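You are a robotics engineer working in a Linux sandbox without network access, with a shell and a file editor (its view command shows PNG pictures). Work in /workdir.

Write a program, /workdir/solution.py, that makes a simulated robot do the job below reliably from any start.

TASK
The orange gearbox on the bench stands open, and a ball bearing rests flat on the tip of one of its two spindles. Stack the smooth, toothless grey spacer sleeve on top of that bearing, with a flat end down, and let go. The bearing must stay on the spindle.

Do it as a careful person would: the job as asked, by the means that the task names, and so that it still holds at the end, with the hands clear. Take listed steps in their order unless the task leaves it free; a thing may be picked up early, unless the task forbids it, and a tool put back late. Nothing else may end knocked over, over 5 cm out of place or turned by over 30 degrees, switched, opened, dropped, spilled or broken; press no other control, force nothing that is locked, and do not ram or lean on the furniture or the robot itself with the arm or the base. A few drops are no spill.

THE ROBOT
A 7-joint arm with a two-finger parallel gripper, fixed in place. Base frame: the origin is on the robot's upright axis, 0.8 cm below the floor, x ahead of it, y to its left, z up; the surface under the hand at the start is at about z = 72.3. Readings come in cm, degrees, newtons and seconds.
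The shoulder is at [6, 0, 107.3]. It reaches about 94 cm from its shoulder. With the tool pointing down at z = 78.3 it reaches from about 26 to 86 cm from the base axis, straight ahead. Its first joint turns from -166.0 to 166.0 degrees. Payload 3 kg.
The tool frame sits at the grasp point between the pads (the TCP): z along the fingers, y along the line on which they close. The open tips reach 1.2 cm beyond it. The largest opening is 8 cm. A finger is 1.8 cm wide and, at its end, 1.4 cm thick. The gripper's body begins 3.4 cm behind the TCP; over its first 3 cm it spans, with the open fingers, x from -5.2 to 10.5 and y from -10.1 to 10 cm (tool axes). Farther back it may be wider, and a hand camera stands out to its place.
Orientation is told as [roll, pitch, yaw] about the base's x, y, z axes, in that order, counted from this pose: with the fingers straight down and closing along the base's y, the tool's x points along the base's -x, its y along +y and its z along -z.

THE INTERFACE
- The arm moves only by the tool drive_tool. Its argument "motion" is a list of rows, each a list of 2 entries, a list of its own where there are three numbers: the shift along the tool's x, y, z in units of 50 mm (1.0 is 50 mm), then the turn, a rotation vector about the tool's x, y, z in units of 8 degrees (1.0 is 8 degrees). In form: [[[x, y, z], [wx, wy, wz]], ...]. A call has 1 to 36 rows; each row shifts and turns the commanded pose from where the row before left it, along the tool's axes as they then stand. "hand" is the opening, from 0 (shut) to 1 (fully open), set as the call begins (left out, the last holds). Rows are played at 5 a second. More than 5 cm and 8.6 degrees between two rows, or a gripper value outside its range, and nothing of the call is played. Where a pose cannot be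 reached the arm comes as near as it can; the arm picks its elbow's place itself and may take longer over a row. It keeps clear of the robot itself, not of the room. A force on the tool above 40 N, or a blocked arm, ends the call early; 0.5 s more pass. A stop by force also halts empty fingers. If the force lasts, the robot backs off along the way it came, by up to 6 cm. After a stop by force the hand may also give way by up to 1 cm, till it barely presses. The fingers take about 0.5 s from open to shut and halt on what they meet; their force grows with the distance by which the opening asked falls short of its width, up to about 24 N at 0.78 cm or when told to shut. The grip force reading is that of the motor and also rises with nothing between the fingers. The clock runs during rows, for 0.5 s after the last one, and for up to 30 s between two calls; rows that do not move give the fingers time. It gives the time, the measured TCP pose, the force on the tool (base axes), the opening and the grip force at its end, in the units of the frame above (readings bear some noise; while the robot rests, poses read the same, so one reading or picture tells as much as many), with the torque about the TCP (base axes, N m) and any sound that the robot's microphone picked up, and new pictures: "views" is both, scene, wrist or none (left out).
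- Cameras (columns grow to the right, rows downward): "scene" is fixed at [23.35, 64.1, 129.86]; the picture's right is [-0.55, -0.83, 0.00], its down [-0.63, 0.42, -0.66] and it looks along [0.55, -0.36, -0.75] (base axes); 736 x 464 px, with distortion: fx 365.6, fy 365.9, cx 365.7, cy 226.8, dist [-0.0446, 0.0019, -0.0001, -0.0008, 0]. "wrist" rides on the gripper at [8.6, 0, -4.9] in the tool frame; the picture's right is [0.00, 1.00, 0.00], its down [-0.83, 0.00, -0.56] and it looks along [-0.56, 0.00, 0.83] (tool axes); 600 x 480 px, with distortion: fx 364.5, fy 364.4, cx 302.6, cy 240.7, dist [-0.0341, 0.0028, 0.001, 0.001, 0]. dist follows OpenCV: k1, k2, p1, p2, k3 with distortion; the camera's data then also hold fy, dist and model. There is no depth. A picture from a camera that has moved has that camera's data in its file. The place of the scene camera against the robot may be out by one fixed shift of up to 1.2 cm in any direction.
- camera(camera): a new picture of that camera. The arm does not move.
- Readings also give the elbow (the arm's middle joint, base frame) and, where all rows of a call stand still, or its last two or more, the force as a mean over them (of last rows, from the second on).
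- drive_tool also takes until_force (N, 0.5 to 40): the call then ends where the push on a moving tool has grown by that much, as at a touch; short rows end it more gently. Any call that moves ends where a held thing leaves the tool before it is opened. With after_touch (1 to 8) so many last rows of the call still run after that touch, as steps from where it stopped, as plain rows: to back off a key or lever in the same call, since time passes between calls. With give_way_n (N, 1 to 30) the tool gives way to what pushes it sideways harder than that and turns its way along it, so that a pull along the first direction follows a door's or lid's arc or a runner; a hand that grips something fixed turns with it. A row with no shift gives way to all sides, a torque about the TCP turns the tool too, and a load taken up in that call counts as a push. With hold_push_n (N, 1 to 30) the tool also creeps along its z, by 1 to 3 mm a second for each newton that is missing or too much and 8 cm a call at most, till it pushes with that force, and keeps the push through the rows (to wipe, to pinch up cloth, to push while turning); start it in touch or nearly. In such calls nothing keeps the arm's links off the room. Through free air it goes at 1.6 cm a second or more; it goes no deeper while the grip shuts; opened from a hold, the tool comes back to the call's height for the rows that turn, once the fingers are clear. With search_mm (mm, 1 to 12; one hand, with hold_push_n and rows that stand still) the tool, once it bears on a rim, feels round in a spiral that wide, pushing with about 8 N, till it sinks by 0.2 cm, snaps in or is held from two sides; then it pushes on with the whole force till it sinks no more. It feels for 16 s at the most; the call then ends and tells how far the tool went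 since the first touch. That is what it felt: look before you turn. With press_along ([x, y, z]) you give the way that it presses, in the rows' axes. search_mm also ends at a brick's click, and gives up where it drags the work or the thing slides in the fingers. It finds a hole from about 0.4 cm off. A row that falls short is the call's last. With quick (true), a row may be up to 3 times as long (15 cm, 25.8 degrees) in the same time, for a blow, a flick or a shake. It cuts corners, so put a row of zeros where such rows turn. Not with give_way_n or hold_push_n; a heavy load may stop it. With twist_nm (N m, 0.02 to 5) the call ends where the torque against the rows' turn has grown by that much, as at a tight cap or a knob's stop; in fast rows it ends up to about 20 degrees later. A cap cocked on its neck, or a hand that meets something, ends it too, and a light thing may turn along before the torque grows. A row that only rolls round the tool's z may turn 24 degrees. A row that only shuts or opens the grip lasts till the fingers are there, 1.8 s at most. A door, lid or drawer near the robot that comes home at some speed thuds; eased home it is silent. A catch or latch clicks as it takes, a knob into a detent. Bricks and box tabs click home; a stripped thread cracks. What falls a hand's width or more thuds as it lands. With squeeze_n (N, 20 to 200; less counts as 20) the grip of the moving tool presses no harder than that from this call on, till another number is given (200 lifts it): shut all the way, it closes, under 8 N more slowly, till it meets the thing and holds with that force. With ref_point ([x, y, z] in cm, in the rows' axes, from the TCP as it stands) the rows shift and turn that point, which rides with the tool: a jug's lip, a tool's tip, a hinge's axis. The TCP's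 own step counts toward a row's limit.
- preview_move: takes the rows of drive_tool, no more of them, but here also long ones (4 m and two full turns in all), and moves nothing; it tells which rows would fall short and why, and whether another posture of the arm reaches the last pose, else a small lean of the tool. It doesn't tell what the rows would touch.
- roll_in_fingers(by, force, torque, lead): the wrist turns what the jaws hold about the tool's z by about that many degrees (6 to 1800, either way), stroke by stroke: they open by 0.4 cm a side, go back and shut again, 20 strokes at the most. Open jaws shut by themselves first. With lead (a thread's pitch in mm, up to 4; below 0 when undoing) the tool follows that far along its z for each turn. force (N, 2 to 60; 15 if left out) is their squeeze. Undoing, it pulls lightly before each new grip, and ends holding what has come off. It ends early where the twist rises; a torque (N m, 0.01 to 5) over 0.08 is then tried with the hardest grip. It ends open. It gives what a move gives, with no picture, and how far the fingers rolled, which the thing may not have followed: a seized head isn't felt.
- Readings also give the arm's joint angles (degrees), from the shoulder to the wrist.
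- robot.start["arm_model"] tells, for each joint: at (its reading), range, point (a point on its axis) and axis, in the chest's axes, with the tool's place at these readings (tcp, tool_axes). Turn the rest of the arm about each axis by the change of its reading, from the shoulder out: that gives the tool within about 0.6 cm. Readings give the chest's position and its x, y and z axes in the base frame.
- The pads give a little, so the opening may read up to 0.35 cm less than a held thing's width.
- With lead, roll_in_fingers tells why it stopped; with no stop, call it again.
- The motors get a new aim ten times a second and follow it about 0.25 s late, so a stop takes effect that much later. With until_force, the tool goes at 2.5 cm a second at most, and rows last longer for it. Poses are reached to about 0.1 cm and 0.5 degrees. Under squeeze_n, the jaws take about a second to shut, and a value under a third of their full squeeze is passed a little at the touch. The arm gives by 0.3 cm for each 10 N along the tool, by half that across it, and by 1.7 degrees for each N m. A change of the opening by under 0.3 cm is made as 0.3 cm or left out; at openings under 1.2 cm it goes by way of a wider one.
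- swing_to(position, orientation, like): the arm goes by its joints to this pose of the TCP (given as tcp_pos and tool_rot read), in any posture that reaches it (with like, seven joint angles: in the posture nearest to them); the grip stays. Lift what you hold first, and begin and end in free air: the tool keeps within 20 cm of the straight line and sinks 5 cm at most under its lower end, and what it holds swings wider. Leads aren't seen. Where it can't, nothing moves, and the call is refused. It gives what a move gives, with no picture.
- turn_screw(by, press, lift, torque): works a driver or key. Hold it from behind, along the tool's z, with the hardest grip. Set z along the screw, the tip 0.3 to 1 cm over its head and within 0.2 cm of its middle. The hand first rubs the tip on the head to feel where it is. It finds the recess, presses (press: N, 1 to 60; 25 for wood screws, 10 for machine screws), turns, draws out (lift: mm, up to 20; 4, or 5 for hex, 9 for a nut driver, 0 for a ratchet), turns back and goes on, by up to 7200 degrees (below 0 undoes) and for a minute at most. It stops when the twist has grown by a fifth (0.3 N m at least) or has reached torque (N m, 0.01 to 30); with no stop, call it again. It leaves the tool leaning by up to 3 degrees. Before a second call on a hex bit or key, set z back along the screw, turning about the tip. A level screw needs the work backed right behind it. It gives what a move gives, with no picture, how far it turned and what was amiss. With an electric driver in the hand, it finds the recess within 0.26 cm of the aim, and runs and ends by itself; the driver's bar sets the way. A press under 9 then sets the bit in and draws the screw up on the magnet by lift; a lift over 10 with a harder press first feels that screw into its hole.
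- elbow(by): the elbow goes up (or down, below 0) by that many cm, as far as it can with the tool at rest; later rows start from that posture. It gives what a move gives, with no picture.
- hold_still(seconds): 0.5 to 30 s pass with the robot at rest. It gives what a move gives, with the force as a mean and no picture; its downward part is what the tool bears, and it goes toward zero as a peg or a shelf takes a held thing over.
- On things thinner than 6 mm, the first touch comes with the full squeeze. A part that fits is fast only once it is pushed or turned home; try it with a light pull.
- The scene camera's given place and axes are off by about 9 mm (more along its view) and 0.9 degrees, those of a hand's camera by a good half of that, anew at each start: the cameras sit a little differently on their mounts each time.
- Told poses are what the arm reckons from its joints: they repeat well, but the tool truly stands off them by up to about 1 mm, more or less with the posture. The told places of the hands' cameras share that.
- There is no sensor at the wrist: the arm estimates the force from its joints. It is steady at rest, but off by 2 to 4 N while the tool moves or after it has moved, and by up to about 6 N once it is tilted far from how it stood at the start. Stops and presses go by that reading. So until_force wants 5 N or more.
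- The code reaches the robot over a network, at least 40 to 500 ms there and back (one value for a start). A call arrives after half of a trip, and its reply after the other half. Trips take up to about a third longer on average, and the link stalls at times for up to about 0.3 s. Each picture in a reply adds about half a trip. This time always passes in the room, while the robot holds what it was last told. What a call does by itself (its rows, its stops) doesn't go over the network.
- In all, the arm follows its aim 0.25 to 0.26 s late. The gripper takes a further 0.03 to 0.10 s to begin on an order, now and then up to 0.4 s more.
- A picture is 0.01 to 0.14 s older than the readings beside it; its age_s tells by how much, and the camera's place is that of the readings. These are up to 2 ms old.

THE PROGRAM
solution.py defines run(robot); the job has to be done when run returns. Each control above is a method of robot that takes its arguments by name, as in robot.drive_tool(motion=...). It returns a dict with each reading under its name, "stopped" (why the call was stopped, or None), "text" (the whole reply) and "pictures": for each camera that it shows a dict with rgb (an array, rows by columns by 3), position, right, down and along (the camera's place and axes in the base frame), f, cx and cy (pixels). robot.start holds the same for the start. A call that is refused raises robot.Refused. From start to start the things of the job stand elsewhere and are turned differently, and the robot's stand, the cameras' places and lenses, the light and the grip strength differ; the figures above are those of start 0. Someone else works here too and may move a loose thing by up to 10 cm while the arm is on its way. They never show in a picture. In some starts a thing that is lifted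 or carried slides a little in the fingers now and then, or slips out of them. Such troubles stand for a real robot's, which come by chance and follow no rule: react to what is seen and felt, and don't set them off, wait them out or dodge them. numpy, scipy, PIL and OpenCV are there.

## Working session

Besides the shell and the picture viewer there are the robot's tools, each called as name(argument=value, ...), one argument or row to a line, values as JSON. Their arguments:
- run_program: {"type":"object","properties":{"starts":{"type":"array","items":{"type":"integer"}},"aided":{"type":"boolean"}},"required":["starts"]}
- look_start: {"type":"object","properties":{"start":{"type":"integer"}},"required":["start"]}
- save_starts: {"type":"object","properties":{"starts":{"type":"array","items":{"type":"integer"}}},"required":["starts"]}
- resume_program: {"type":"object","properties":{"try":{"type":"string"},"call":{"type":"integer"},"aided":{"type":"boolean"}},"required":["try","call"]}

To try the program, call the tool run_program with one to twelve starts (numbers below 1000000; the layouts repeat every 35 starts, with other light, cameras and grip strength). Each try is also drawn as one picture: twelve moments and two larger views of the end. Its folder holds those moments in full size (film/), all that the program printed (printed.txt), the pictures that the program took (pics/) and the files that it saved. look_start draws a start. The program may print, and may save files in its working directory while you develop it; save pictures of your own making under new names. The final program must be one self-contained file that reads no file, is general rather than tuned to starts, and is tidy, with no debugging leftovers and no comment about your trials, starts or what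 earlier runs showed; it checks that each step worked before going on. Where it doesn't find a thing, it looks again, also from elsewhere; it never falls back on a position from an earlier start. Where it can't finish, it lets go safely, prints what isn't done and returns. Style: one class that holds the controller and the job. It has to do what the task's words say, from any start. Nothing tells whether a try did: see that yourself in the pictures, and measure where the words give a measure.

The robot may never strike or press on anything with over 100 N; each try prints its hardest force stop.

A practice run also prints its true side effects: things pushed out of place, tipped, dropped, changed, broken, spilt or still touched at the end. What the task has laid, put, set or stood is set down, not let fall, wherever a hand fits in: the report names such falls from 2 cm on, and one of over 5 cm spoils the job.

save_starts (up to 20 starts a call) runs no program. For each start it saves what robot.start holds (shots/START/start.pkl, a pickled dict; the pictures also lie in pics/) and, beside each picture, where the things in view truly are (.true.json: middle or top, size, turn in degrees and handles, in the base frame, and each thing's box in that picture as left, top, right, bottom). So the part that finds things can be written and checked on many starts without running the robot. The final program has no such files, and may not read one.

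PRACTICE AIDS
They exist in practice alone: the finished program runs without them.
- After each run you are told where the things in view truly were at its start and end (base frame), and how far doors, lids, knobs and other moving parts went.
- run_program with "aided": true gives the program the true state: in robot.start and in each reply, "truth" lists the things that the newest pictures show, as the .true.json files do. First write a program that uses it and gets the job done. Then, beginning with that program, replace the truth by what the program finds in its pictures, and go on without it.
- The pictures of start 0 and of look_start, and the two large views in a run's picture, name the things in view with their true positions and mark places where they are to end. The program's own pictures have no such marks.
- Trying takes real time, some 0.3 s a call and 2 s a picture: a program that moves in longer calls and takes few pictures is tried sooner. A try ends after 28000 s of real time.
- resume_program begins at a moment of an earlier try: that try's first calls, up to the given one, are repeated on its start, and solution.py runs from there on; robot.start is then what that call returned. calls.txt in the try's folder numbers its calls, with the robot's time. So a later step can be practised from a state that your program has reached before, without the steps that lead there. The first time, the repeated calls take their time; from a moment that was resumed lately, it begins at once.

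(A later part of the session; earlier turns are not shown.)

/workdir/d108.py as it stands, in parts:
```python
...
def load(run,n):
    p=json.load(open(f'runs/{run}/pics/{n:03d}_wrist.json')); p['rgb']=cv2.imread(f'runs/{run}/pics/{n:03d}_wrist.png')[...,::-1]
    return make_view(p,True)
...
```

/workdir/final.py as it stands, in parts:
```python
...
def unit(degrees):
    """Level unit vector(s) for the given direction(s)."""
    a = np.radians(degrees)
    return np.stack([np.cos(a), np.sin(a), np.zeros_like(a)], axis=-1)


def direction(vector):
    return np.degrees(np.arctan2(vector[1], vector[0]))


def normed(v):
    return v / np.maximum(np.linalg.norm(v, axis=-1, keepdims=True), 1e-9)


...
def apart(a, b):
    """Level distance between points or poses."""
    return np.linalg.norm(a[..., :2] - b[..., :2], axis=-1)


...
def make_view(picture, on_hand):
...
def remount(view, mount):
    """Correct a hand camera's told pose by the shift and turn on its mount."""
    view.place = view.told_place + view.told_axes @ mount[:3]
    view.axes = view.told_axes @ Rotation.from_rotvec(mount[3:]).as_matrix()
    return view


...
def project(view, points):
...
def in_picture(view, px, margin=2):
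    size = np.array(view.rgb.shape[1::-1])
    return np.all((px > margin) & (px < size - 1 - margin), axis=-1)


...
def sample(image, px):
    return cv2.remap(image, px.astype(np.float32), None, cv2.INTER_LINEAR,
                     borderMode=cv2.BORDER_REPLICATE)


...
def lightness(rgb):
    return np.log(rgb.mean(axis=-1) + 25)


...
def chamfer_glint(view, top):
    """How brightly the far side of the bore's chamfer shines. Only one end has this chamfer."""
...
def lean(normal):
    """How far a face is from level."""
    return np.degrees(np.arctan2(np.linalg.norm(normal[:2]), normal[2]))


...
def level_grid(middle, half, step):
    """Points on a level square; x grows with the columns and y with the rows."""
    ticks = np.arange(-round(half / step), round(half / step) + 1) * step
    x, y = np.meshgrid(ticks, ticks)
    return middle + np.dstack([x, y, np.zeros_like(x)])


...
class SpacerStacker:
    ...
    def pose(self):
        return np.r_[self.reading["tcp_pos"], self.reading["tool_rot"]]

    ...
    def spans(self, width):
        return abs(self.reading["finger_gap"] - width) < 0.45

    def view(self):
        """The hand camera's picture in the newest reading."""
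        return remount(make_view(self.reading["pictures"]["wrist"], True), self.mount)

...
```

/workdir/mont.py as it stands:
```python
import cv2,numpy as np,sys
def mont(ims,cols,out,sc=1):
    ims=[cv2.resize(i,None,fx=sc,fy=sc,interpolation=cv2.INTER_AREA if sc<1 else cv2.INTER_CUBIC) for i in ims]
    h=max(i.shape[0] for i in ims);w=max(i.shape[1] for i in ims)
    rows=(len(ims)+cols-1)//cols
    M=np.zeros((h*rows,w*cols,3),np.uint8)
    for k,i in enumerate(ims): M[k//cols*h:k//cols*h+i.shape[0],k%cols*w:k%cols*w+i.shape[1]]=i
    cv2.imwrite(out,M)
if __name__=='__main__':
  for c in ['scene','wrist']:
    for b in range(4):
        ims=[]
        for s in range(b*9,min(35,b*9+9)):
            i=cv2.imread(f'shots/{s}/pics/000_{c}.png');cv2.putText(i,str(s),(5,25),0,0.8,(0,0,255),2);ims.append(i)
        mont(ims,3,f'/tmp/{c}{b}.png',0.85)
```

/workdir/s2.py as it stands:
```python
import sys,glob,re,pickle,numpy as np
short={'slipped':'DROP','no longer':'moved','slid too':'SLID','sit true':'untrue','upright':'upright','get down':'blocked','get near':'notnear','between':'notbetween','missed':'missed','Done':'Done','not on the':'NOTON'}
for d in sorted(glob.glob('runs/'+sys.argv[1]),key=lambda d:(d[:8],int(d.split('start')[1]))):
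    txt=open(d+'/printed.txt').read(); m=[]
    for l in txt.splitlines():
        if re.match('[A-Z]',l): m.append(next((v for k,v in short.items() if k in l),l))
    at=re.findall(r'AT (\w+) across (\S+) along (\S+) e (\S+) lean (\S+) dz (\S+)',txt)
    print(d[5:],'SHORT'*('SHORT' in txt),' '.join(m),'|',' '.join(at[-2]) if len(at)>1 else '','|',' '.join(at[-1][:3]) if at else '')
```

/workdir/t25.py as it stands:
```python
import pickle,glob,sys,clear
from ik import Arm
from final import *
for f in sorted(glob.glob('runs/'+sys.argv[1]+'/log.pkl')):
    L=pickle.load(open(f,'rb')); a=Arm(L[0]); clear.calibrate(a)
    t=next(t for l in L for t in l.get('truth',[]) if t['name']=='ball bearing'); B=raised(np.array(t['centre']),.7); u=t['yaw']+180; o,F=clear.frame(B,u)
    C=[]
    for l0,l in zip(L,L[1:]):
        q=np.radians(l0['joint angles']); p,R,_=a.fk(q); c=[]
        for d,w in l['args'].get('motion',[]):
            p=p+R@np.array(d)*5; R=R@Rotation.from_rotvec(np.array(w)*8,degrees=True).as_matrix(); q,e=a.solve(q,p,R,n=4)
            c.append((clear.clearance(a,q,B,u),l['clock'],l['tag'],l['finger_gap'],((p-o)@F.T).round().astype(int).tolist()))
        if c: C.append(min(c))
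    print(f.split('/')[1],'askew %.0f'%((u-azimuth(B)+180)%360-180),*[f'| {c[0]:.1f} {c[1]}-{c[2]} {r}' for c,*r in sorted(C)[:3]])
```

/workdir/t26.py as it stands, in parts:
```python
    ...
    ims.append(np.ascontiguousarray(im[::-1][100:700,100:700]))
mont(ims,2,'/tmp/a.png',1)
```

run_program(
  starts=[7726,7166,7341,7446,7069,7238,7375,7796,131],
  aided=true,
)

```text
start 7726: the program ran to its end; ended at 96 s after 27 calls; force stops 0; side effects: none; picture: runs/036_start7726/film.png
truly, at the start (base frame, cm): twenty-two millimetre bearing spacer middle [61.3, 20.3, 73.5], turned -88.0 degrees; ball bearing middle [55.1, 63.5, 79.2], turned -96.0 degrees; reducer pinion middle [47.7, 45.1, 73.7], turned -96.0 degrees; parts tray middle [47.7, 45.1, 73.7], turned -6.0 degrees; click wrench middle [35.4, 71.0, 95.8], turned to -0.0 degrees (shut 0.0, open 32.0); click wrench setting dial middle [37.3, 71.8, 94.0], turned to 0.0 degrees (shut 0.0, open 120.0)
truly, at the end (base frame, cm): twenty-two millimetre bearing spacer middle [55.1, 63.4, 81.0], turned 66.0 degrees; ball bearing middle [55.1, 63.5, 79.2], turned -96.0 degrees; reducer pinion middle [47.7, 45.1, 73.7], turned -96.0 degrees; parts tray middle [47.7, 45.1, 73.7], turned -6.0 degrees; new spur gear middle [65.4, 41.3, 73.4], turned -96.0 degrees; twenty-four-tooth timing pulley middle [75.4, 41.3, 73.4], turned -96.0 degrees; reducer cover middle [55.3, 82.6, 74.2], turned -6.0 degrees; shaft coupling middle [84.4, 40.4, 74.4], turned -96.0 degrees; wiping cloth middle [78.4, 79.3, 72.5], its own corners [[69.3, 73.9, 72.5], [83.0, 70.5, 72.4], [87.3, 84.3, 72.5], [73.1, 88.0, 72.7]], 100% lying open; sockets drawer middle [53.1, 28.2, 60.8], slid to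 0.0 (shut 0.0, open 33.6)
truly, parts that move: click wrench turns from 0 (shut) to 32 (open) degrees: -0 at the start, -0 to -0 on the way, -0 at the end; click wrench setting dial turns from 0 (shut) to 120 (open) degrees: 0 at the start, 0 to 0 on the way, 0 at the end; sockets drawer slides from 0 (shut) to 336 (open) mm: 0 at the start, 0 to 0 on the way, 0 at the end; fingers drawer slides from 0 (shut) to 336 (open) mm: 0 at the start, 0 to 0 on the way, 0 at the end

start 7166: the program ran to its end; ended at 125 s after 35 calls; force stops 0; side effects: none; picture: runs/036_start7166/film.png
truly, at the start (base frame, cm): twenty-two millimetre bearing spacer middle [41.0, 15.4, 73.2], turned -133.0 degrees; ball bearing middle [67.1, 50.3, 78.9], turned -141.0 degrees; reducer pinion middle [48.9, 42.5, 73.4], turned -141.0 degrees; parts tray middle [48.9, 42.5, 73.3], turned -51.0 degrees; click wrench middle [58.5, 69.6, 95.5], turned to -0.0 degrees (shut 0.0, open 32.0)
truly, at the end (base frame, cm): twenty-two millimetre bearing spacer middle [67.1, 50.3, 80.7], turned 119.0 degrees; ball bearing middle [67.1, 50.3, 78.9], turned -141.0 degrees; reducer pinion middle [48.9, 42.5, 73.4], turned -141.0 degrees; parts tray middle [48.9, 42.5, 73.3], turned -51.0 degrees; new spur gear middle [58.7, 27.3, 73.1], turned -141.0 degrees; click wrench middle [58.5, 69.6, 95.5], turned to -0.0 degrees (shut 0.0, open 32.0); twenty-four-tooth timing pulley middle [65.8, 20.2, 73.1], turned -141.0 degrees; reducer cover middle [80.7, 63.6, 73.8], turned -51.0 degrees; wiping cloth middle [94.8, 45.0, 72.2], its own corners [[84.5, 47.6, 72.2], [91.7, 35.5, 72.1], [104.6, 42.2, 72.2], [97.2, 54.9, 72.4]], 100% lying open
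truly, parts that move: click wrench turns from 0 (shut) to 32 (open) degrees: -0 at the start, -0 to -0 on the way, -0 at the end; sockets drawer slides from 0 (shut) to 336 (open) mm: 0 at the start, 0 to 0 on the way, 0 at the end; belt pluck button slides from 0 (shut) to 4 (open) mm: -0 at the start, -0 to -0 on the way, -0 at the end

start 7341: the program ran to its end; ended at 120 s after 30 calls; force stops 0; side effects: none; picture: runs/036_start7341/film.png
truly, at the start (base frame, cm): twenty-two millimetre bearing spacer middle [38.6, -22.0, 73.3], turned 137.0 degrees; ball bearing middle [73.6, -48.1, 79.0], turned 129.0 degrees; shaft coupling middle [36.5, -52.5, 74.2], turned 129.0 degrees; twenty-four-tooth timing pulley middle [43.5, -46.8, 73.2], turned 129.0 degrees; new spur gear middle [50.6, -39.7, 73.2], turned 129.0 degrees
truly, at the end (base frame, cm): twenty-two millimetre bearing spacer middle [73.6, -48.2, 80.8], turned -50.0 degrees; ball bearing middle [73.6, -48.1, 79.0], turned 129.0 degrees; click wrench setting dial middle [92.1, -41.5, 93.8], turned to 0.0 degrees (shut 0.0, open 120.0); reducer pinion middle [65.8, -29.9, 73.5], turned 129.0 degrees; parts tray middle [65.8, -29.9, 73.4], turned -141.0 degrees; click wrench middle [92.8, -39.5, 95.6], turned to -0.0 degrees (shut 0.0, open 32.0); new spur gear middle [50.6, -39.7, 73.2], turned 129.0 degrees; twenty-four-tooth timing pulley middle [43.5, -46.8, 73.2], turned 129.0 degrees; reducer cover middle [86.9, -61.7, 73.9], turned -141.0 degrees; shaft coupling middle [36.5, -52.5, 74.2], turned 129.0 degrees; sockets drawer middle [50.0, -21.7, 60.6], slid to 0.0 (shut 0.0, open 33.6); wiping cloth middle [68.3, -75.8, 72.3], its own corners [[70.9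, -65.6, 72.3], [58.8, -72.8, 72.2], [65.5, -85.6, 72.3], [78.2, -78.3, 72.5]], 100% lying open
truly, parts that move: click wrench setting dial turns from 0 (shut) to 120 (open) degrees: 0 at the start, 0 to 0 on the way, 0 at the end; click wrench turns from 0 (shut) to 32 (open) degrees: -0 at the start, -0 to -0 on the way, -0 at the end; belt pluck button slides from 0 (shut) to 4 (open) mm: -0 at the start, -0 to -0 on the way, -0 at the end; sockets drawer slides from 0 (shut) to 336 (open) mm: 0 at the start, 0 to 0 on the way, 0 at the end

start 7446: the program ran to its end; ended at 109 s after 30 calls; force stops 0; side effects: none; picture: runs/036_start7446/film.png
truly, at the start (base frame, cm): twenty-two millimetre bearing spacer middle [22.0, 38.6, 72.9], turned -133.0 degrees; ball bearing middle [48.2, 73.5, 78.6], turned -141.0 degrees; reducer pinion middle [30.0, 65.8, 73.1], turned -141.0 degrees; parts tray middle [30.0, 65.8, 73.1], turned -51.0 degrees; sockets drawer middle [21.8, 50.0, 60.2], slid to 0.0 (shut 0.0, open 33.6); new spur gear middle [39.8, 50.6, 72.8], turned -141.0 degrees
truly, at the end (base frame, cm): twenty-two millimetre bearing spacer middle [48.2, 73.5, 80.4], turned -37.0 degrees; ball bearing middle [48.2, 73.5, 78.6], turned -141.0 degrees; click wrench middle [39.6, 92.8, 95.2], turned to -0.0 degrees (shut 0.0, open 32.0); reducer pinion middle [30.0, 65.8, 73.1], turned -141.0 degrees; parts tray middle [30.0, 65.8, 73.1], turned -51.0 degrees; new spur gear middle [39.8, 50.6, 72.8], turned -141.0 degrees; twenty-four-tooth timing pulley middle [46.9, 43.5, 72.8], turned -141.0 degrees; reducer cover middle [61.8, 86.9, 73.6], turned -51.0 degrees; thumb screw middle [53.5, 100.4, 73.1], turned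 -145.0 degrees; shaft coupling middle [52.5, 36.5, 73.8], turned -141.0 degrees; sockets drawer middle [21.8, 50.0, 60.2], slid to 0.0 (shut 0.0, open 33.6); wiping cloth middle [75.8, 68.3, 71.9], its own corners [[65.6, 70.9, 71.9], [72.8, 58.8, 71.8], [85.6, 65.5, 71.9], [78.3, 78.1, 72.1]], 100% lying open; thumb screw middle [49.2, 106.5, 73.1], turned -138.0 degrees
truly, parts that move: sockets drawer slides from 0 (shut) to 336 (open) mm: 0 at the start, 0 to 0 on the way, 0 at the end; click wrench setting dial turns from 0 (shut) to 120 (open) degrees: 0 at the start, 0 to 0 on the way, 0 at the end; click wrench turns from 0 (shut) to 32 (open) degrees: -0 at the start, -0 to -0 on the way, -0 at the end; belt pluck button slides from 0 (shut) to 4 (open) mm: -0 at the start, -0 to -0 on the way, -0 at the end; fingers drawer slides from 0 (shut) to 336 (open) mm: -0 at the start, -0 to -0 on the way, -0 at the end

start 7069: the program ran to its end; ended at 95 s after 27 calls; force stops 0; side effects: none; picture: runs/036_start7069/film.png
truly, at the start (base frame, cm): twenty-two millimetre bearing spacer middle [26.0, 26.7, 73.0], turned 35.0 degrees; ball bearing middle [67.6, 45.4, 78.7], turned -176.0 degrees; new spur gear middle [47.1, 37.8, 72.9], turned -176.0 degrees; twenty-four-tooth timing pulley middle [48.8, 27.9, 72.9], turned -176.0 degrees; shaft coupling middle [49.5, 19.0, 73.9], turned -176.0 degrees; sockets drawer middle [32.5, 41.1, 60.3], slid to 0.0 (shut 0.0, open 33.6); reducer pinion middle [47.7, 55.9, 73.2], turned -176.0 degrees; parts tray middle [47.7, 55.9, 73.1], turned -86.0 degrees
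truly, at the end (base frame, cm): twenty-two millimetre bearing spacer middle [67.6, 45.4, 80.5], turned -142.0 degrees; ball bearing middle [67.6, 45.4, 78.7], turned -176.0 degrees; new spur gear middle [47.1, 37.8, 72.9], turned -176.0 degrees; reducer pinion middle [47.7, 55.9, 73.2], turned -176.0 degrees; parts tray middle [47.7, 55.9, 73.1], turned -86.0 degrees; twenty-four-tooth timing pulley middle [48.8, 27.9, 72.9], turned -176.0 degrees; shaft coupling middle [49.5, 19.0, 73.9], turned -176.0 degrees; reducer cover middle [86.4, 48.6, 73.6], turned -86.0 degrees; wiping cloth middle [87.3, 25.3, 72.0], its own corners [[80.4, 33.3, 72.0], [79.4, 19.2, 71.9], [93.8, 17.4, 72.0], [94.9, 32.0, 72.1]], 100% lying open
truly, parts that move: sockets drawer slides from 0 (shut) to 336 (open) mm: 0 at the start, 0 to 0 on the way, 0 at the end; belt pluck button slides from 0 (shut) to 4 (open) mm: -0 at the start, -0 to -0 on the way, -0 at the end; click wrench turns from 0 (shut) to 32 (open) degrees: -0 at the start, -0 to -0 on the way, -0 at the end

start 7238: the program ran to its end; ended at 142 s after 39 calls; force stops 0; side effects: none; picture: runs/036_start7238/film.png
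truly, at the start (base frame, cm): twenty-two millimetre bearing spacer middle [13.2, -26.8, 73.1], turned 131.0 degrees; ball bearing middle [44.1, -70.5, 78.8], turned 93.0 degrees; shaft coupling middle [3.4, -36.2, 74.0], turned 93.0 degrees; gripper finger middle [-9.0, -51.2, 73.7], turned -176.0 degrees; gripper finger middle [-8.7, -56.5, 73.7], turned -178.0 degrees; belt pluck button middle [3.9, -70.7, 74.2], slid to -0.0 (shut 0.0, open 0.4); twenty-four-tooth timing pulley middle [12.4, -35.8, 73.0], turned 93.0 degrees; new spur gear middle [22.3, -34.4, 73.0], turned 93.0 degrees; tension carriage middle [-4.1, -77.6, 75.3], slid to 0.0 (shut -0.4, open 0.4)
truly, at the end (base frame, cm): twenty-two millimetre bearing spacer middle [44.1, -70.5, 80.6], turned 65.0 degrees; ball bearing middle [44.1, -70.5, 78.8], turned 92.0 degrees; click wrench setting dial middle [63.0, -76.2, 93.6], turned to 0.0 degrees (shut 0.0, open 120.0); click wrench middle [64.8, -75.1, 95.3], turned to -0.0 degrees (shut 0.0, open 32.0); reducer pinion middle [40.4, -35.6, 73.3], turned 93.0 degrees; parts tray middle [40.4, -35.6, 73.2], turned -177.0 degrees; reducer cover middle [46.8, -89.4, 73.7], turned -177.0 degrees; new spur gear middle [22.3, -34.4, 73.0], turned 93.0 degrees; sockets drawer middle [41.0, -35.2, 60.4], slid to 0.0 (shut 0.0, open 33.6); wiping cloth middle [23.4, -89.5, 72.0], its own corners [[31.6, -82.9, 72.0], [17.6, -81.5, 72.0], [15.3, -95.8, 72.0], [29.9, -97.4, 72.2]], 100% lying open
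truly, parts that move: belt pluck button slides from 0 (shut) to 4 (open) mm: -0 at the start, -0 to -0 on the way, -0 at the end; tension carriage slides from -4 (shut) to 4 (open) mm: 0 at the start, 0 to 0 on the way, 0 at the end; click wrench setting dial turns from 0 (shut) to 120 (open) degrees: 0 at the start, 0 to 0 on the way, 0 at the end; click wrench turns from 0 (shut) to 32 (open) degrees: -0 at the start, -0 to -0 on the way, -0 at the end; sockets drawer slides from 0 (shut) to 336 (open) mm: 0 at the start, 0 to 0 on the way, 0 at the end; fingers drawer slides from 0 (shut) to 336 (open) mm: 0 at the start, 0 to 0 on the way, 0 at the end; screws drawer slides from 0 (shut) to 336 (open) mm: 0 at the start, 0 to 0 on the way, 0 at the end; flanges drawer slides from 0 (shut) to 336 (open) mm: 0 at the start, 0 to 0 on the way, 0 at the end

start 7375: the program ran to its end; ended at 486 s after 158 calls; force stops 0; side effects: spacer tipped; picture: runs/036_start7375/film.png
truly, at the start (base frame, cm): twenty-two millimetre bearing spacer middle [46.8, 35.0, 72.7], turned -106.0 degrees; ball bearing middle [17.9, 81.1, 78.4], turned -84.0 degrees
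truly, at the end (base frame, cm): twenty-two millimetre bearing spacer middle [17.9, 81.1, 80.2], turned -112.0 degrees; ball bearing middle [17.9, 81.1, 78.4], turned -84.0 degrees; reducer pinion middle [26.1, 62.9, 72.9], turned -84.0 degrees; parts tray middle [26.1, 62.9, 72.8], turned 6.0 degrees; new spur gear middle [44.2, 62.9, 72.6], turned -84.0 degrees; reducer cover middle [14.0, 99.7, 73.3], turned 6.0 degrees; wiping cloth middle [37.3, 101.5, 71.7], its own corners [[29.6, 94.3, 71.7], [43.7, 93.8, 71.6], [45.0, 108.3, 71.7], [30.3, 108.9, 71.8]], 100% lying open; twenty-four-tooth timing pulley middle [54.1, 65.0, 72.6], turned -84.0 degrees
truly, parts that move: sockets drawer slides from 0 (shut) to 336 (open) mm: 0 at the start, 0 to 0 on the way, 0 at the end; click wrench turns from 0 (shut) to 32 (open) degrees: -0 at the start, -0 to -0 on the way, -0 at the end; belt pluck button slides from 0 (shut) to 4 (open) mm: -0 at the start, -0 to -0 on the way, -0 at the end; fingers drawer slides from 0 (shut) to 336 (open) mm: 0 at the start, 0 to 0 on the way, 0 at the end; flanges drawer slides from 0 (shut) to 336 (open) mm: 0 at the start, 0 to 0 on the way, 0 at the end; screws drawer slides from 0 (shut) to 336 (open) mm: 0 at the start, 0 to 0 on the way, 0 at the end

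start 7796: the program ran to its end; ended at 143 s after 42 calls; force stops 0; side effects: none; picture: runs/036_start7796/film.png
truly, at the start (base frame, cm): twenty-two millimetre bearing spacer middle [44.9, 31.6, 71.7], turned -178.0 degrees; ball bearing middle [88.1, 37.9, 77.4], turned 174.0 degrees; shaft coupling middle [65.0, 8.6, 72.6], turned 174.0 degrees; twenty-four-tooth timing pulley middle [65.9, 17.5, 71.6], turned 174.0 degrees; new spur gear middle [65.9, 27.6, 71.6], turned 174.0 degrees; gripper finger middle [61.3, -11.9, 72.4], turned -94.0 degrees; gripper finger middle [66.5, -12.4, 72.4], turned -96.0 degrees; belt pluck button middle [82.5, -2.0, 72.9], slid to -0.0 (shut 0.0, open 0.4); encoder battery middle [61.3, -25.5, 73.1], turned -89.0 degrees
truly, at the end (base frame, cm): twenty-two millimetre bearing spacer middle [88.1, 37.9, 79.2], turned -56.0 degrees; ball bearing middle [88.1, 37.9, 77.4], turned 174.0 degrees; reducer pinion middle [69.8, 45.3, 71.9], turned 174.0 degrees; parts tray middle [69.8, 45.3, 71.9], turned -96.0 degrees; new spur gear middle [65.9, 27.6, 71.6], turned 174.0 degrees; twenty-four-tooth timing pulley middle [65.9, 17.5, 71.6], turned 174.0 degrees; reducer cover middle [107.2, 37.7, 72.4], turned -96.0 degrees; shaft coupling middle [65.0, 8.6, 72.6], turned 174.0 degrees; wiping cloth middle [103.9, 14.6, 70.7], its own corners [[98.6, 23.6, 70.7], [95.1, 10.0, 70.6], [108.9, 5.7, 70.7], [112.7, 19.8, 70.9]], 100% lying open; thumb screw middle [110.8, 53.1, 71.9], turned 170.0 degrees; sockets drawer middle [52.8, 39.9, 59.0], slid to 0.0 (shut 0.0, open 33.6)
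truly, parts that move: belt pluck button slides from 0 (shut) to 4 (open) mm: -0 at the start, -0 to -0 on the way, -0 at the end; sockets drawer slides from 0 (shut) to 336 (open) mm: 0 at the start, 0 to 0 on the way, 0 at the end; click wrench turns from 0 (shut) to 32 (open) degrees: -0 at the start, -0 to -0 on the way, -0 at the end; tension carriage slides from -4 (shut) to 4 (open) mm: 0 at the start, 0 to 0 on the way, 0 at the end; fingers drawer slides from 0 (shut) to 336 (open) mm: 0 at the start, 0 to 0 on the way, 0 at the end

start 131: the program ran to its end; ended at 130 s after 35 calls; force stops 0; side effects: none; picture: runs/036_start131/film.png
truly, at the start (base frame, cm): twenty-two millimetre bearing spacer middle [65.8, 14.8, 73.0], turned -88.0 degrees; ball bearing middle [59.6, 58.0, 78.7], turned -96.0 degrees
truly, at the end (base frame, cm): twenty-two millimetre bearing spacer middle [59.5, 58.0, 80.5], turned -8.0 degrees; ball bearing middle [59.6, 58.0, 78.7], turned -96.0 degrees; reducer pinion middle [52.1, 39.7, 73.2], turned -96.0 degrees; parts tray middle [52.1, 39.7, 73.2], turned -6.0 degrees; click wrench setting dial middle [41.7, 66.4, 93.6], turned to 0.0 degrees (shut 0.0, open 120.0); click wrench middle [39.8, 65.5, 95.3], turned to -0.0 degrees (shut 0.0, open 32.0); new spur gear middle [69.8, 35.8, 72.9], turned -96.0 degrees; twenty-four-tooth timing pulley middle [79.9, 35.8, 72.9], turned -96.0 degrees; reducer cover middle [59.7, 77.1, 73.7], turned -6.0 degrees; shaft coupling middle [88.9, 34.9, 73.9], turned -96.0 degrees; sockets drawer middle [57.5, 22.7, 60.3], slid to 0.0 (shut 0.0, open 33.6); wiping cloth middle [82.8, 73.8, 72.0], its own corners [[73.8, 68.4, 72.0], [87.4, 65.0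, 71.9], [91.7, 78.8, 72.0], [77.6, 82.6, 72.2]], 100% lying open
truly, parts that move: click wrench turns from 0 (shut) to 32 (open) degrees: -0 at the start, -0 to -0 on the way, -0 at the end; click wrench setting dial turns from 0 (shut) to 120 (open) degrees: 0 at the start, 0 to 0 on the way, 0 at the end; belt pluck button slides from 0 (shut) to 4 (open) mm: -0 at the start, -0 to -0 on the way, -0 at the end; sockets drawer slides from 0 (shut) to 336 (open) mm: 0 at the start, 0 to 0 on the way, 0 at the end; fingers drawer slides from 0 (shut) to 336 (open) mm: 0 at the start, 0 to 0 on the way, 0 at the end
```

```bash
cd /workdir && python3 s2.py '036*'; python3 t25.py '036*' | cut -c1-200; for d in runs/036*; do grep -B1 ' AT ' $d/printed.txt | tail -2 | cut -c1-90 | tr '\n' ' '; echo; done; grep -E 'GLINT|^[A-Z]|left the tool' runs/036_start7375/printed.txt | cut -c1-150
```

```text
036_start131  moved Done | True 0.058 -0.10 0.000 0.00 0.00 | True 0.064 -0.07
036_start7069  Done | True 0.055 -0.10 0.000 0.00 0.00 | True 0.077 -0.06
036_start7166  moved Done | True 0.043 -0.11 0.000 0.00 0.00 | True 0.061 -0.10
036_start7238  moved Done | True 0.017 -0.11 0.000 0.00 0.00 | True 0.065 -0.02
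036_start7341  Done | True 0.026 -0.10 0.000 0.00 0.00 | True 0.053 -0.07
036_start7375  DROP upright DROP upright DROP upright upright upright upright DROP DROP DROP DROP Done | True 0.082 -0.12 0.000 0.00 0.00 | True 0.045 -0.06
036_start7446  Done | True 0.022 -0.05 0.000 0.00 0.00 | True 0.042 -0.06
036_start7726  Done | True 0.027 -0.10 0.000 0.00 0.00 | True 0.013 -0.07
036_start7796  DROP Done | True 0.061 -0.47 0.000 0.00 0.00 | True 0.080 -0.08
036_start131 askew 37 | 3.8 rod-hand [33.1, 'measure_bearing/move', 8.0, [-9, 7, 25]] | 5.2 rod-hand [34.9, 'look/move', 8.0, [-6, 5, 23]] | 5.5 rod-hand [39.3, 'look/move', 8.0, [-6, 4, 23]]
036_start7069 askew -32 | 10.7 tester-finger [85.2, 'stack/lower_onto_bearing', 4.19, [0, 0, 9]] | 10.8 rod-hand [37.0, 'look/move', 7.99, [0, -2, 24]] | 10.8 tester-finger [86.9, 'stack', 5.58, [0, 0
036_start7166 askew -0 | 9.1 tester-hand [114.8, 'stack/lower_onto_bearing', 4.15, [0, 0, 9]] | 9.3 rod-hand [38.5, 'look/move', 7.99, [-3, 0, 24]] | 9.6 tester-hand [116.8, 'stack', 5.64, [0, 0, 10]]
036_start7238 askew -25 | 10.1 tester-finger [120.8, 'look/move', 4.1, [-7, 1, 11]] | 10.1 tester-finger [49.2, 'look/move', 8.0, [-6, 1, 11]] | 10.4 tester-finger [131.4, 'stack/lower_onto_bearing', 
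036_start7341 askew -16 | 9.9 tester-finger [97.1, 'look/move', 4.1, [-8, 1, 11]] | 10.1 tester-finger [52.8, 'look/move', 7.99, [-8, 1, 11]] | 10.1 tester-finger [107.6, 'stack/lower_onto_bearing', 4
036_start7375 askew 14 | 4.8 tester-finger [430.8, 'look/move', 0.0, [-15, 9, 9]] | 5.1 tester-finger [366.2, 'look/move', 0.0, [-14, 9, 9]] | 5.2 tester-finger [463.3, 'look/move', 4.11, [-15, 9, 9]]
036_start7446 askew -21 | 9.3 tester-finger [83.1, 'look/move', 4.13, [-8, 2, 11]] | 9.4 tester-finger [45.5, 'look/move', 8.0, [-8, 2, 11]] | 9.6 tester-finger [79.4, 'look/move', 4.13, [-10, 3, 11]]
036_start7726 askew 32 | 5.4 rod-hand [28.9, 'measure_bearing/move', 8.0, [-9, 5, 25]] | 5.9 rod-hand [38.9, 'look/move', 8.0, [-3, 2, 24]] | 6.0 rod-bulge [30.3, 'look/move', 8.0, [-5, 3, 22]]
036_start7796 askew -31 | 10.6 tester-finger [126.8, 'stack/lower_onto_bearing', 4.13, [0, 0, 9]] | 10.7 tester-finger [120.9, 'stack/lower_onto_bearing', 4.13, [0, 0, 9]] | 10.7 tester-finger [132.4,
    fit  spacer sup 1.00 moved [-0.05  0.01  0.09] lean [0. 0.] ERR [0.09, -0.06, 0.01, 0]     AT True across 0.064 along -0.07 e 0.000 lean 0.00 dz 0.00 
    fit  spacer sup 1.00 moved [ 0.02 -0.05  0.08] lean [0. 0.] ERR [0.05, -0.05, -0.01, 0     AT True across 0.077 along -0.06 e 0.000 lean 0.00 dz 0.00 
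    fit  spacer sup 0.97 moved [-0.02  0.02  0.11] lean [0. 0.] ERR [-0.02, -0.03, 0.06, 0     AT True across 0.061 along -0.10 e 0.000 lean 0.00 dz 0.00 
    fit  spacer sup 1.00 moved [-0.   -0.05  0.04] lean [0. 0.] ERR [-0.0, -0.12, -0.12, 0     AT True across 0.065 along -0.02 e 0.000 lean 0.00 dz 0.00 
    fit  spacer sup 1.00 moved [ 0.02 -0.01  0.09] lean [0. 0.] ERR [-0.07, -0.01, -0.06,      AT True across 0.053 along -0.07 e 0.000 lean 0.00 dz 0.00 
    fit  spacer sup 0.97 moved [0.01 0.02 0.07] lean [0. 0.] ERR [0.09, 0.02, -0.07, 180]     AT True across 0.045 along -0.06 e 0.000 lean 0.00 dz 0.00 
    fit  spacer sup 1.00 moved [-0.01 -0.04  0.07] lean [0. 0.] ERR [-0.02, -0.04, 0.06, 0     AT True across 0.042 along -0.06 e 0.000 lean 0.00 dz 0.00 
    fit  spacer sup 1.00 moved [ 0.01 -0.04  0.05] lean [0. 0.] ERR [-0.03, 0.05, 0.1, 0]     AT True across 0.013 along -0.07 e 0.000 lean 0.00 dz 0.00 
    fit  spacer sup 1.00 moved [0.03 0.03 0.1 ] lean [0. 0.] ERR [0.0, 0.1, 0.08, 0]     AT True across 0.080 along -0.08 e 0.000 lean 0.00 dz 0.00 
77.3 look/move 36 [30.26, 48.06, 77.66] [0.0, 12.4, 152.8] F [0.8, 1.9, 0.1] gap 0.0 stopped in row 20: the held thing left the tool; the commanded po
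The spacer has slipped out of the fingers; trying again.
    GLINT 0.21 [-0.05, 0.02, 0.05, 0]
The spacer has to be set upright first; trying again.
110.1 look/move 21 [30.09, 47.54, 77.54] [-0.1, 29.9, 120.0] F [1.1, 0.9, 0.7] gap 0.0 stopped in row 17: the held thing left the tool; the commanded 
The spacer has slipped out of the fingers; trying again.
    GLINT 0.23 [0.01, 0.07, 0.06, 0]
    GLINT 0.02 [0.02, 0.05, 0.09, 0]
The spacer has to be set upright first; trying again.
150.0 look/move 14 [30.13, 47.43, 77.57] [0.2, 29.7, 96.1] F [0.8, 0.5, 0.4] gap 0.0 stopped in row 6: the held thing left the tool; the commanded pos
The spacer has slipped out of the fingers; trying again.
    GLINT 0.25 [-0.05, -0.03, 0.06, 0]
    GLINT 0.02 [-0.03, -0.02, 0.1, 0]
The spacer has to be set upright first; trying again.
The spacer has to be set upright first; trying again.
    GLINT 0.03 [-0.07, -0.01, 0.02, 180]
The spacer has to be set upright first; trying again.
    GLINT 0.01 [-0.0, -0.01, 0.02, 180]
    GLINT 0.08 [-0.03, 0.01, 0.02, 180]
The spacer has to be set upright first; trying again.
338.8 look/move 10 [31.74, 44.98, 77.58] [-0.3, 26.9, 120.5] F [0.0, -1.0, -2.7] gap 0.0 stopped in row 6: the held thing left the tool; the commanded
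The spacer has slipped out of the fingers; trying again.
366.2 look/move 36 [28.01, 47.81, 77.58] [0.1, 19.6, 138.7] F [0.6, -1.4, 0.5] gap 0.0 stopped in row 6: the held thing left the tool; the commanded p
The spacer has slipped out of the fingers; trying again.
397.7 look/move 36 [22.22, 49.19, 77.57] [-0.1, 30.0, 76.7] F [-0.3, 0.2, 2.4] gap 0.0 stopped in row 13: the held thing left the tool; the commanded 
The spacer has slipped out of the fingers; trying again.
430.8 look/move 36 [14.44, 51.78, 77.54] [0.3, 21.7, 149.7] F [1.1, 0.3, 0.6] gap 0.0 stopped in row 16: the held thing left the tool; the commanded p
The spacer has slipped out of the fingers; trying again.
Done: the spacer stands on the bearing, and the hand is clear.
```

```bash
cd /workdir
cat > g1.py <<'E'
# collect all close views of a flat spacer (refit) with truth
import pickle,glob,sys
from final import *
out=[]
for f in sorted(glob.glob('runs/0[123]*/fits.pkl')):
    F=pickle.load(open(f,'rb')); L=pickle.load(open(f.replace('fits','log'),'rb'))
    first=next((i for i,l in enumerate(L) if l['finger_gap']<4.6),9999)
    for x in F:
        if x['key']=='spacer' and x['err'] and x['err'][3] in (0,1,179,180) and x['sup']>.45 and np.hypot(*x['err'][:2])<.3 and lean(x['normal'])<3:
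            l=L[x['k']]
            if 'wrist' not in (l.get('pictures') or {}) or 'mount' not in l: continue
            v=remount(make_view(l['pictures']['wrist'],True),l['mount']); d=np.linalg.norm(v.place-x['top'])
            if l['finger_gap']<5 or apart(x['top'],l['B'])<5: continue
            if out and out[-1]['run']==f.split('/')[1] and out[-1]['k']==x['k']: continue
            v.rgb=np.uint8(v.rgb)
            out.append(dict(run=f.split('/')[1],k=x['k'],who=x['who'],view=v,top=x['top'],d=d,tilt=l['tool_rot'][1],yaw=l['tool_rot'][2],flip=x['err'][3]>90,first=x['k']<first,sup=x['sup']))
pickle.dump(out,open('/tmp/gl.pkl','wb')); print(len(out))
E
python3 g1.py; cat > g2.py <<'E'
import pickle
from final import *
D=pickle.load(open('/tmp/gl.pkl','rb'))
for x in D: x['view'].rgb=np.float32(x['view'].rgb); x['g']=chamfer_glint(x['view'],x['top']); x['view'].rgb=None
for lo,hi in((0,11),(11,16),(16,40)):
  for t in (30,47):
    for fl in (0,1):
        g=sorted(round(float(x['g']),2) for x in D if lo<x['d']<hi and abs(x['tilt']-t)<7 and x['flip']==fl)
        print((lo,hi),t,'flip' if fl else 'up  ',len(g),g[-22:] if fl else g[:22])
E
python3 g2.py
```

```text
851
(0, 11) 30 up   154 [-0.0, 0.0, 0.0, -0.0, 0.01, 0.01, 0.01, 0.01, 0.02, 0.2, 0.23, 0.24, 0.24, 0.29, 0.31, 0.32, 0.34, 0.34, 0.39, 0.39, 0.4, 0.4]
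(0, 11) 30 flip 25 [-0.01, -0.01, -0.01, -0.0, 0.0, 0.0, -0.0, 0.0, 0.0, -0.0, -0.0, 0.0, -0.0, -0.0, -0.0, 0.01, 0.01, 0.01, 0.01, 0.03, 0.03, 0.04]
(0, 11) 47 up   23 [0.04, 0.11, 0.15, 0.18, 0.2, 0.24, 0.39, 0.4, 0.4, 0.46, 0.47, 0.49, 0.55, 0.56, 0.59, 0.63, 0.7, 0.71, 0.74, 0.74, 0.76, 0.78]
(0, 11) 47 flip 18 [0.01, 0.01, 0.01, 0.02, 0.02, 0.03, 0.03, 0.05, 0.05, 0.06, 0.08, 0.08, 0.08, 0.08, 0.1, 0.1, 0.15, 0.21]
(11, 16) 30 up   193 [-0.01, -0.01, -0.01, 0.01, 0.01, 0.02, 0.02, 0.03, 0.04, 0.05, 0.05, 0.06, 0.07, 0.07, 0.07, 0.08, 0.08, 0.08, 0.09, 0.09, 0.11, 0.11]
(11, 16) 30 flip 42 [0.02, 0.02, 0.02, 0.02, 0.02, 0.02, 0.02, 0.02, 0.03, 0.03, 0.03, 0.03, 0.03, 0.03, 0.03, 0.04, 0.04, 0.05, 0.06, 0.06, 0.07, 0.09]
(11, 16) 47 up   24 [-0.01, 0.02, 0.02, 0.03, 0.09, 0.13, 0.14, 0.28, 0.38, 0.4, 0.41, 0.44, 0.46, 0.46, 0.52, 0.54, 0.6, 0.62, 0.64, 0.67, 0.68, 0.71]
(11, 16) 47 flip 18 [0.03, 0.04, 0.04, 0.05, 0.05, 0.05, 0.06, 0.06, 0.07, 0.07, 0.08, 0.08, 0.08, 0.08, 0.09, 0.1, 0.11, 0.12]
(16, 40) 30 up   296 [-0.15, -0.13, -0.12, -0.12, -0.12, -0.11, -0.11, -0.11, -0.1, -0.1, -0.09, -0.09, -0.09, -0.08, -0.08, -0.08, -0.07, -0.07, -0.07, -0.07, -0.07, -0.07]
(16, 40) 30 flip 53 [-0.0, 0.0, 0.0, -0.0, -0.0, 0.0, 0.01, 0.01, 0.01, 0.01, 0.01, 0.01, 0.01, 0.01, 0.01, 0.01, 0.01, 0.02, 0.02, 0.02, 0.02, 0.02]
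(16, 40) 47 up   0 []
(16, 40) 47 flip 0 []
```

```bash
cd /workdir && cat > g3.py <<'E'
import pickle
from final import *
from mont import mont
D=[x for x in pickle.load(open('/tmp/gl.pkl','rb')) if x['d']<16]
for x in D:
    v=x['view']; v.rgb=np.float32(v.rgb); x['g']=chamfer_glint(v,x['top'])
    a=direction(x['top']-v.place); g=level_grid(0,1.5,.02)[...,:2]@np.array([unit(a-90),unit(a+180)])+x['top']
    x['crop']=cv2.remap(v.rgb,np.float32(project(v,g)),None,cv2.INTER_CUBIC); v.rgb=np.uint8(v.rgb)
pickle.dump(D,open('/tmp/gl2.pkl','wb'))
def tile(x):
    c=x['crop']; im=np.ascontiguousarray(np.uint8(np.clip(c*200/np.percentile(c,90),0,255))[...,::-1])
    cv2.putText(im,f"{x['run'][:3]}/{x['run'][9:]} k{x['k']}",(2,10),0,.35,(0,0,255)); cv2.putText(im,f"{'F' if x['flip'] else 'U'} d{x['d']:.0f} t{x['tilt']:.0f} g{x['g']:.2f}",(2,146),0,.4,(0,0,255)); return im
U=sorted((x for x in D if not x['flip']),key=lambda x:x['g'])
print(np.percentile([x['g'] for x in U if x['d']>11 and x['tilt']<37],[5,10,15,20,30,50]))
mont([tile(x) for x in U[:80:2]]+[tile(x) for x in [x for x in D if x['flip']][::4][:24]],8,'/tmp/a.png',1)
E
python3 g3.py
```

```text
[0.05175457 0.09635205 0.17591577 0.24594173 0.40053463 0.75854826]
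```

View /tmp/a.png

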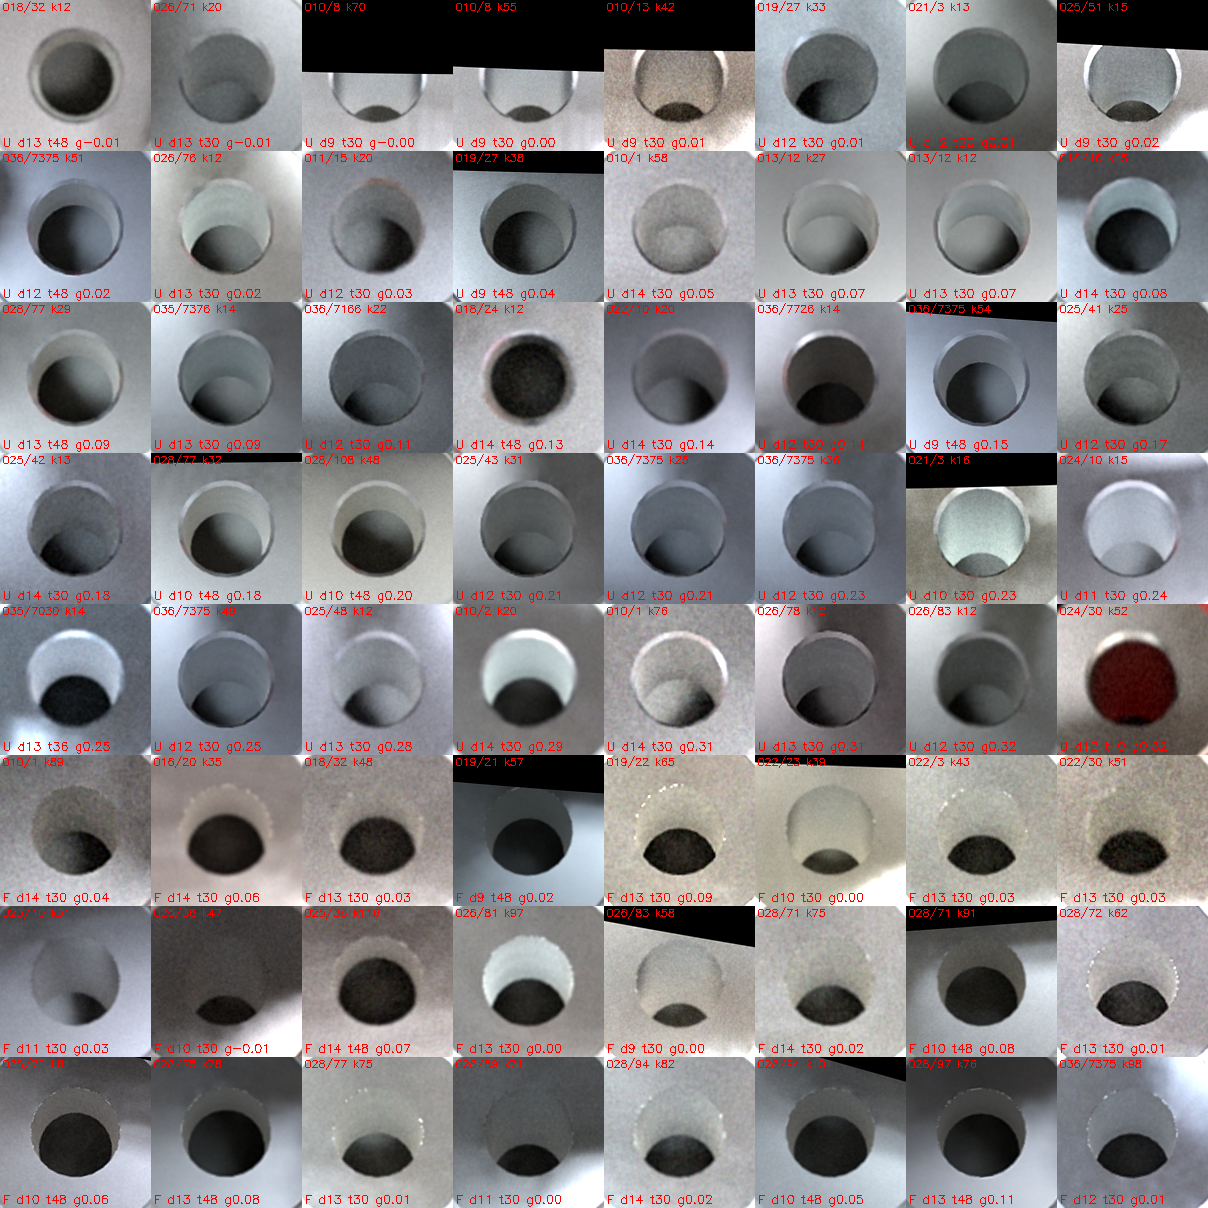

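```bash
cd /workdir && cat > g4.py <<'E'
import pickle
from final import *
from mont import mont
D=pickle.load(open('/tmp/gl2.pkl','rb'))
R=np.arange(.5,1.301,.01)
for x in D:
    v=x.pop('view'); v.rgb=np.float32(v.rgb)
    a=direction(x['top']-v.place)+np.arange(0,360,3)
    px=project(v,x['top']+unit(a)[:,None]*R[:,None]); x['pol']=lightness(sample(v.rgb,px)); x['in']=in_picture(v,px)[:,65]
    x['el']=lean(normed(v.place-x['top']))
pickle.dump(D,open('/tmp/gl3.pkl','wb'))
ims=[]
for lo,hi in((0,11),(11,16)):
  for t in (30,47):
    for fl in (0,1):
        X=[x for x in D if lo<x['d']<hi and abs(x['tilt']-t)<7 and x['flip']==fl and (fl or x['g']<.5)]
        G=np.median([abs(np.gradient(ndimage.uniform_filter1d(x['pol'],5,axis=0,mode='wrap'),axis=1)) for x in X],axis=0)
        im=cv2.applyColorMap(cv2.resize(np.uint8(np.clip(np.sqrt(G/.06),0,1)*255),None,fx=3.5,fy=3,interpolation=0),cv2.COLORMAP_JET)
        for r in (.87,.95): cv2.line(im,(int((r-.495)*350),0),(int((r-.495)*350),360),(255,255,255))
        cv2.putText(im,f'd<{hi} t{t} {"F" if fl else "U"} n{len(X)}',(2,12),0,.45,(255,255,255)); ims.append(im)
mont(ims,4,'/tmp/a.png',1)
E
python3 g4.py
```

```text
(no output)
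```

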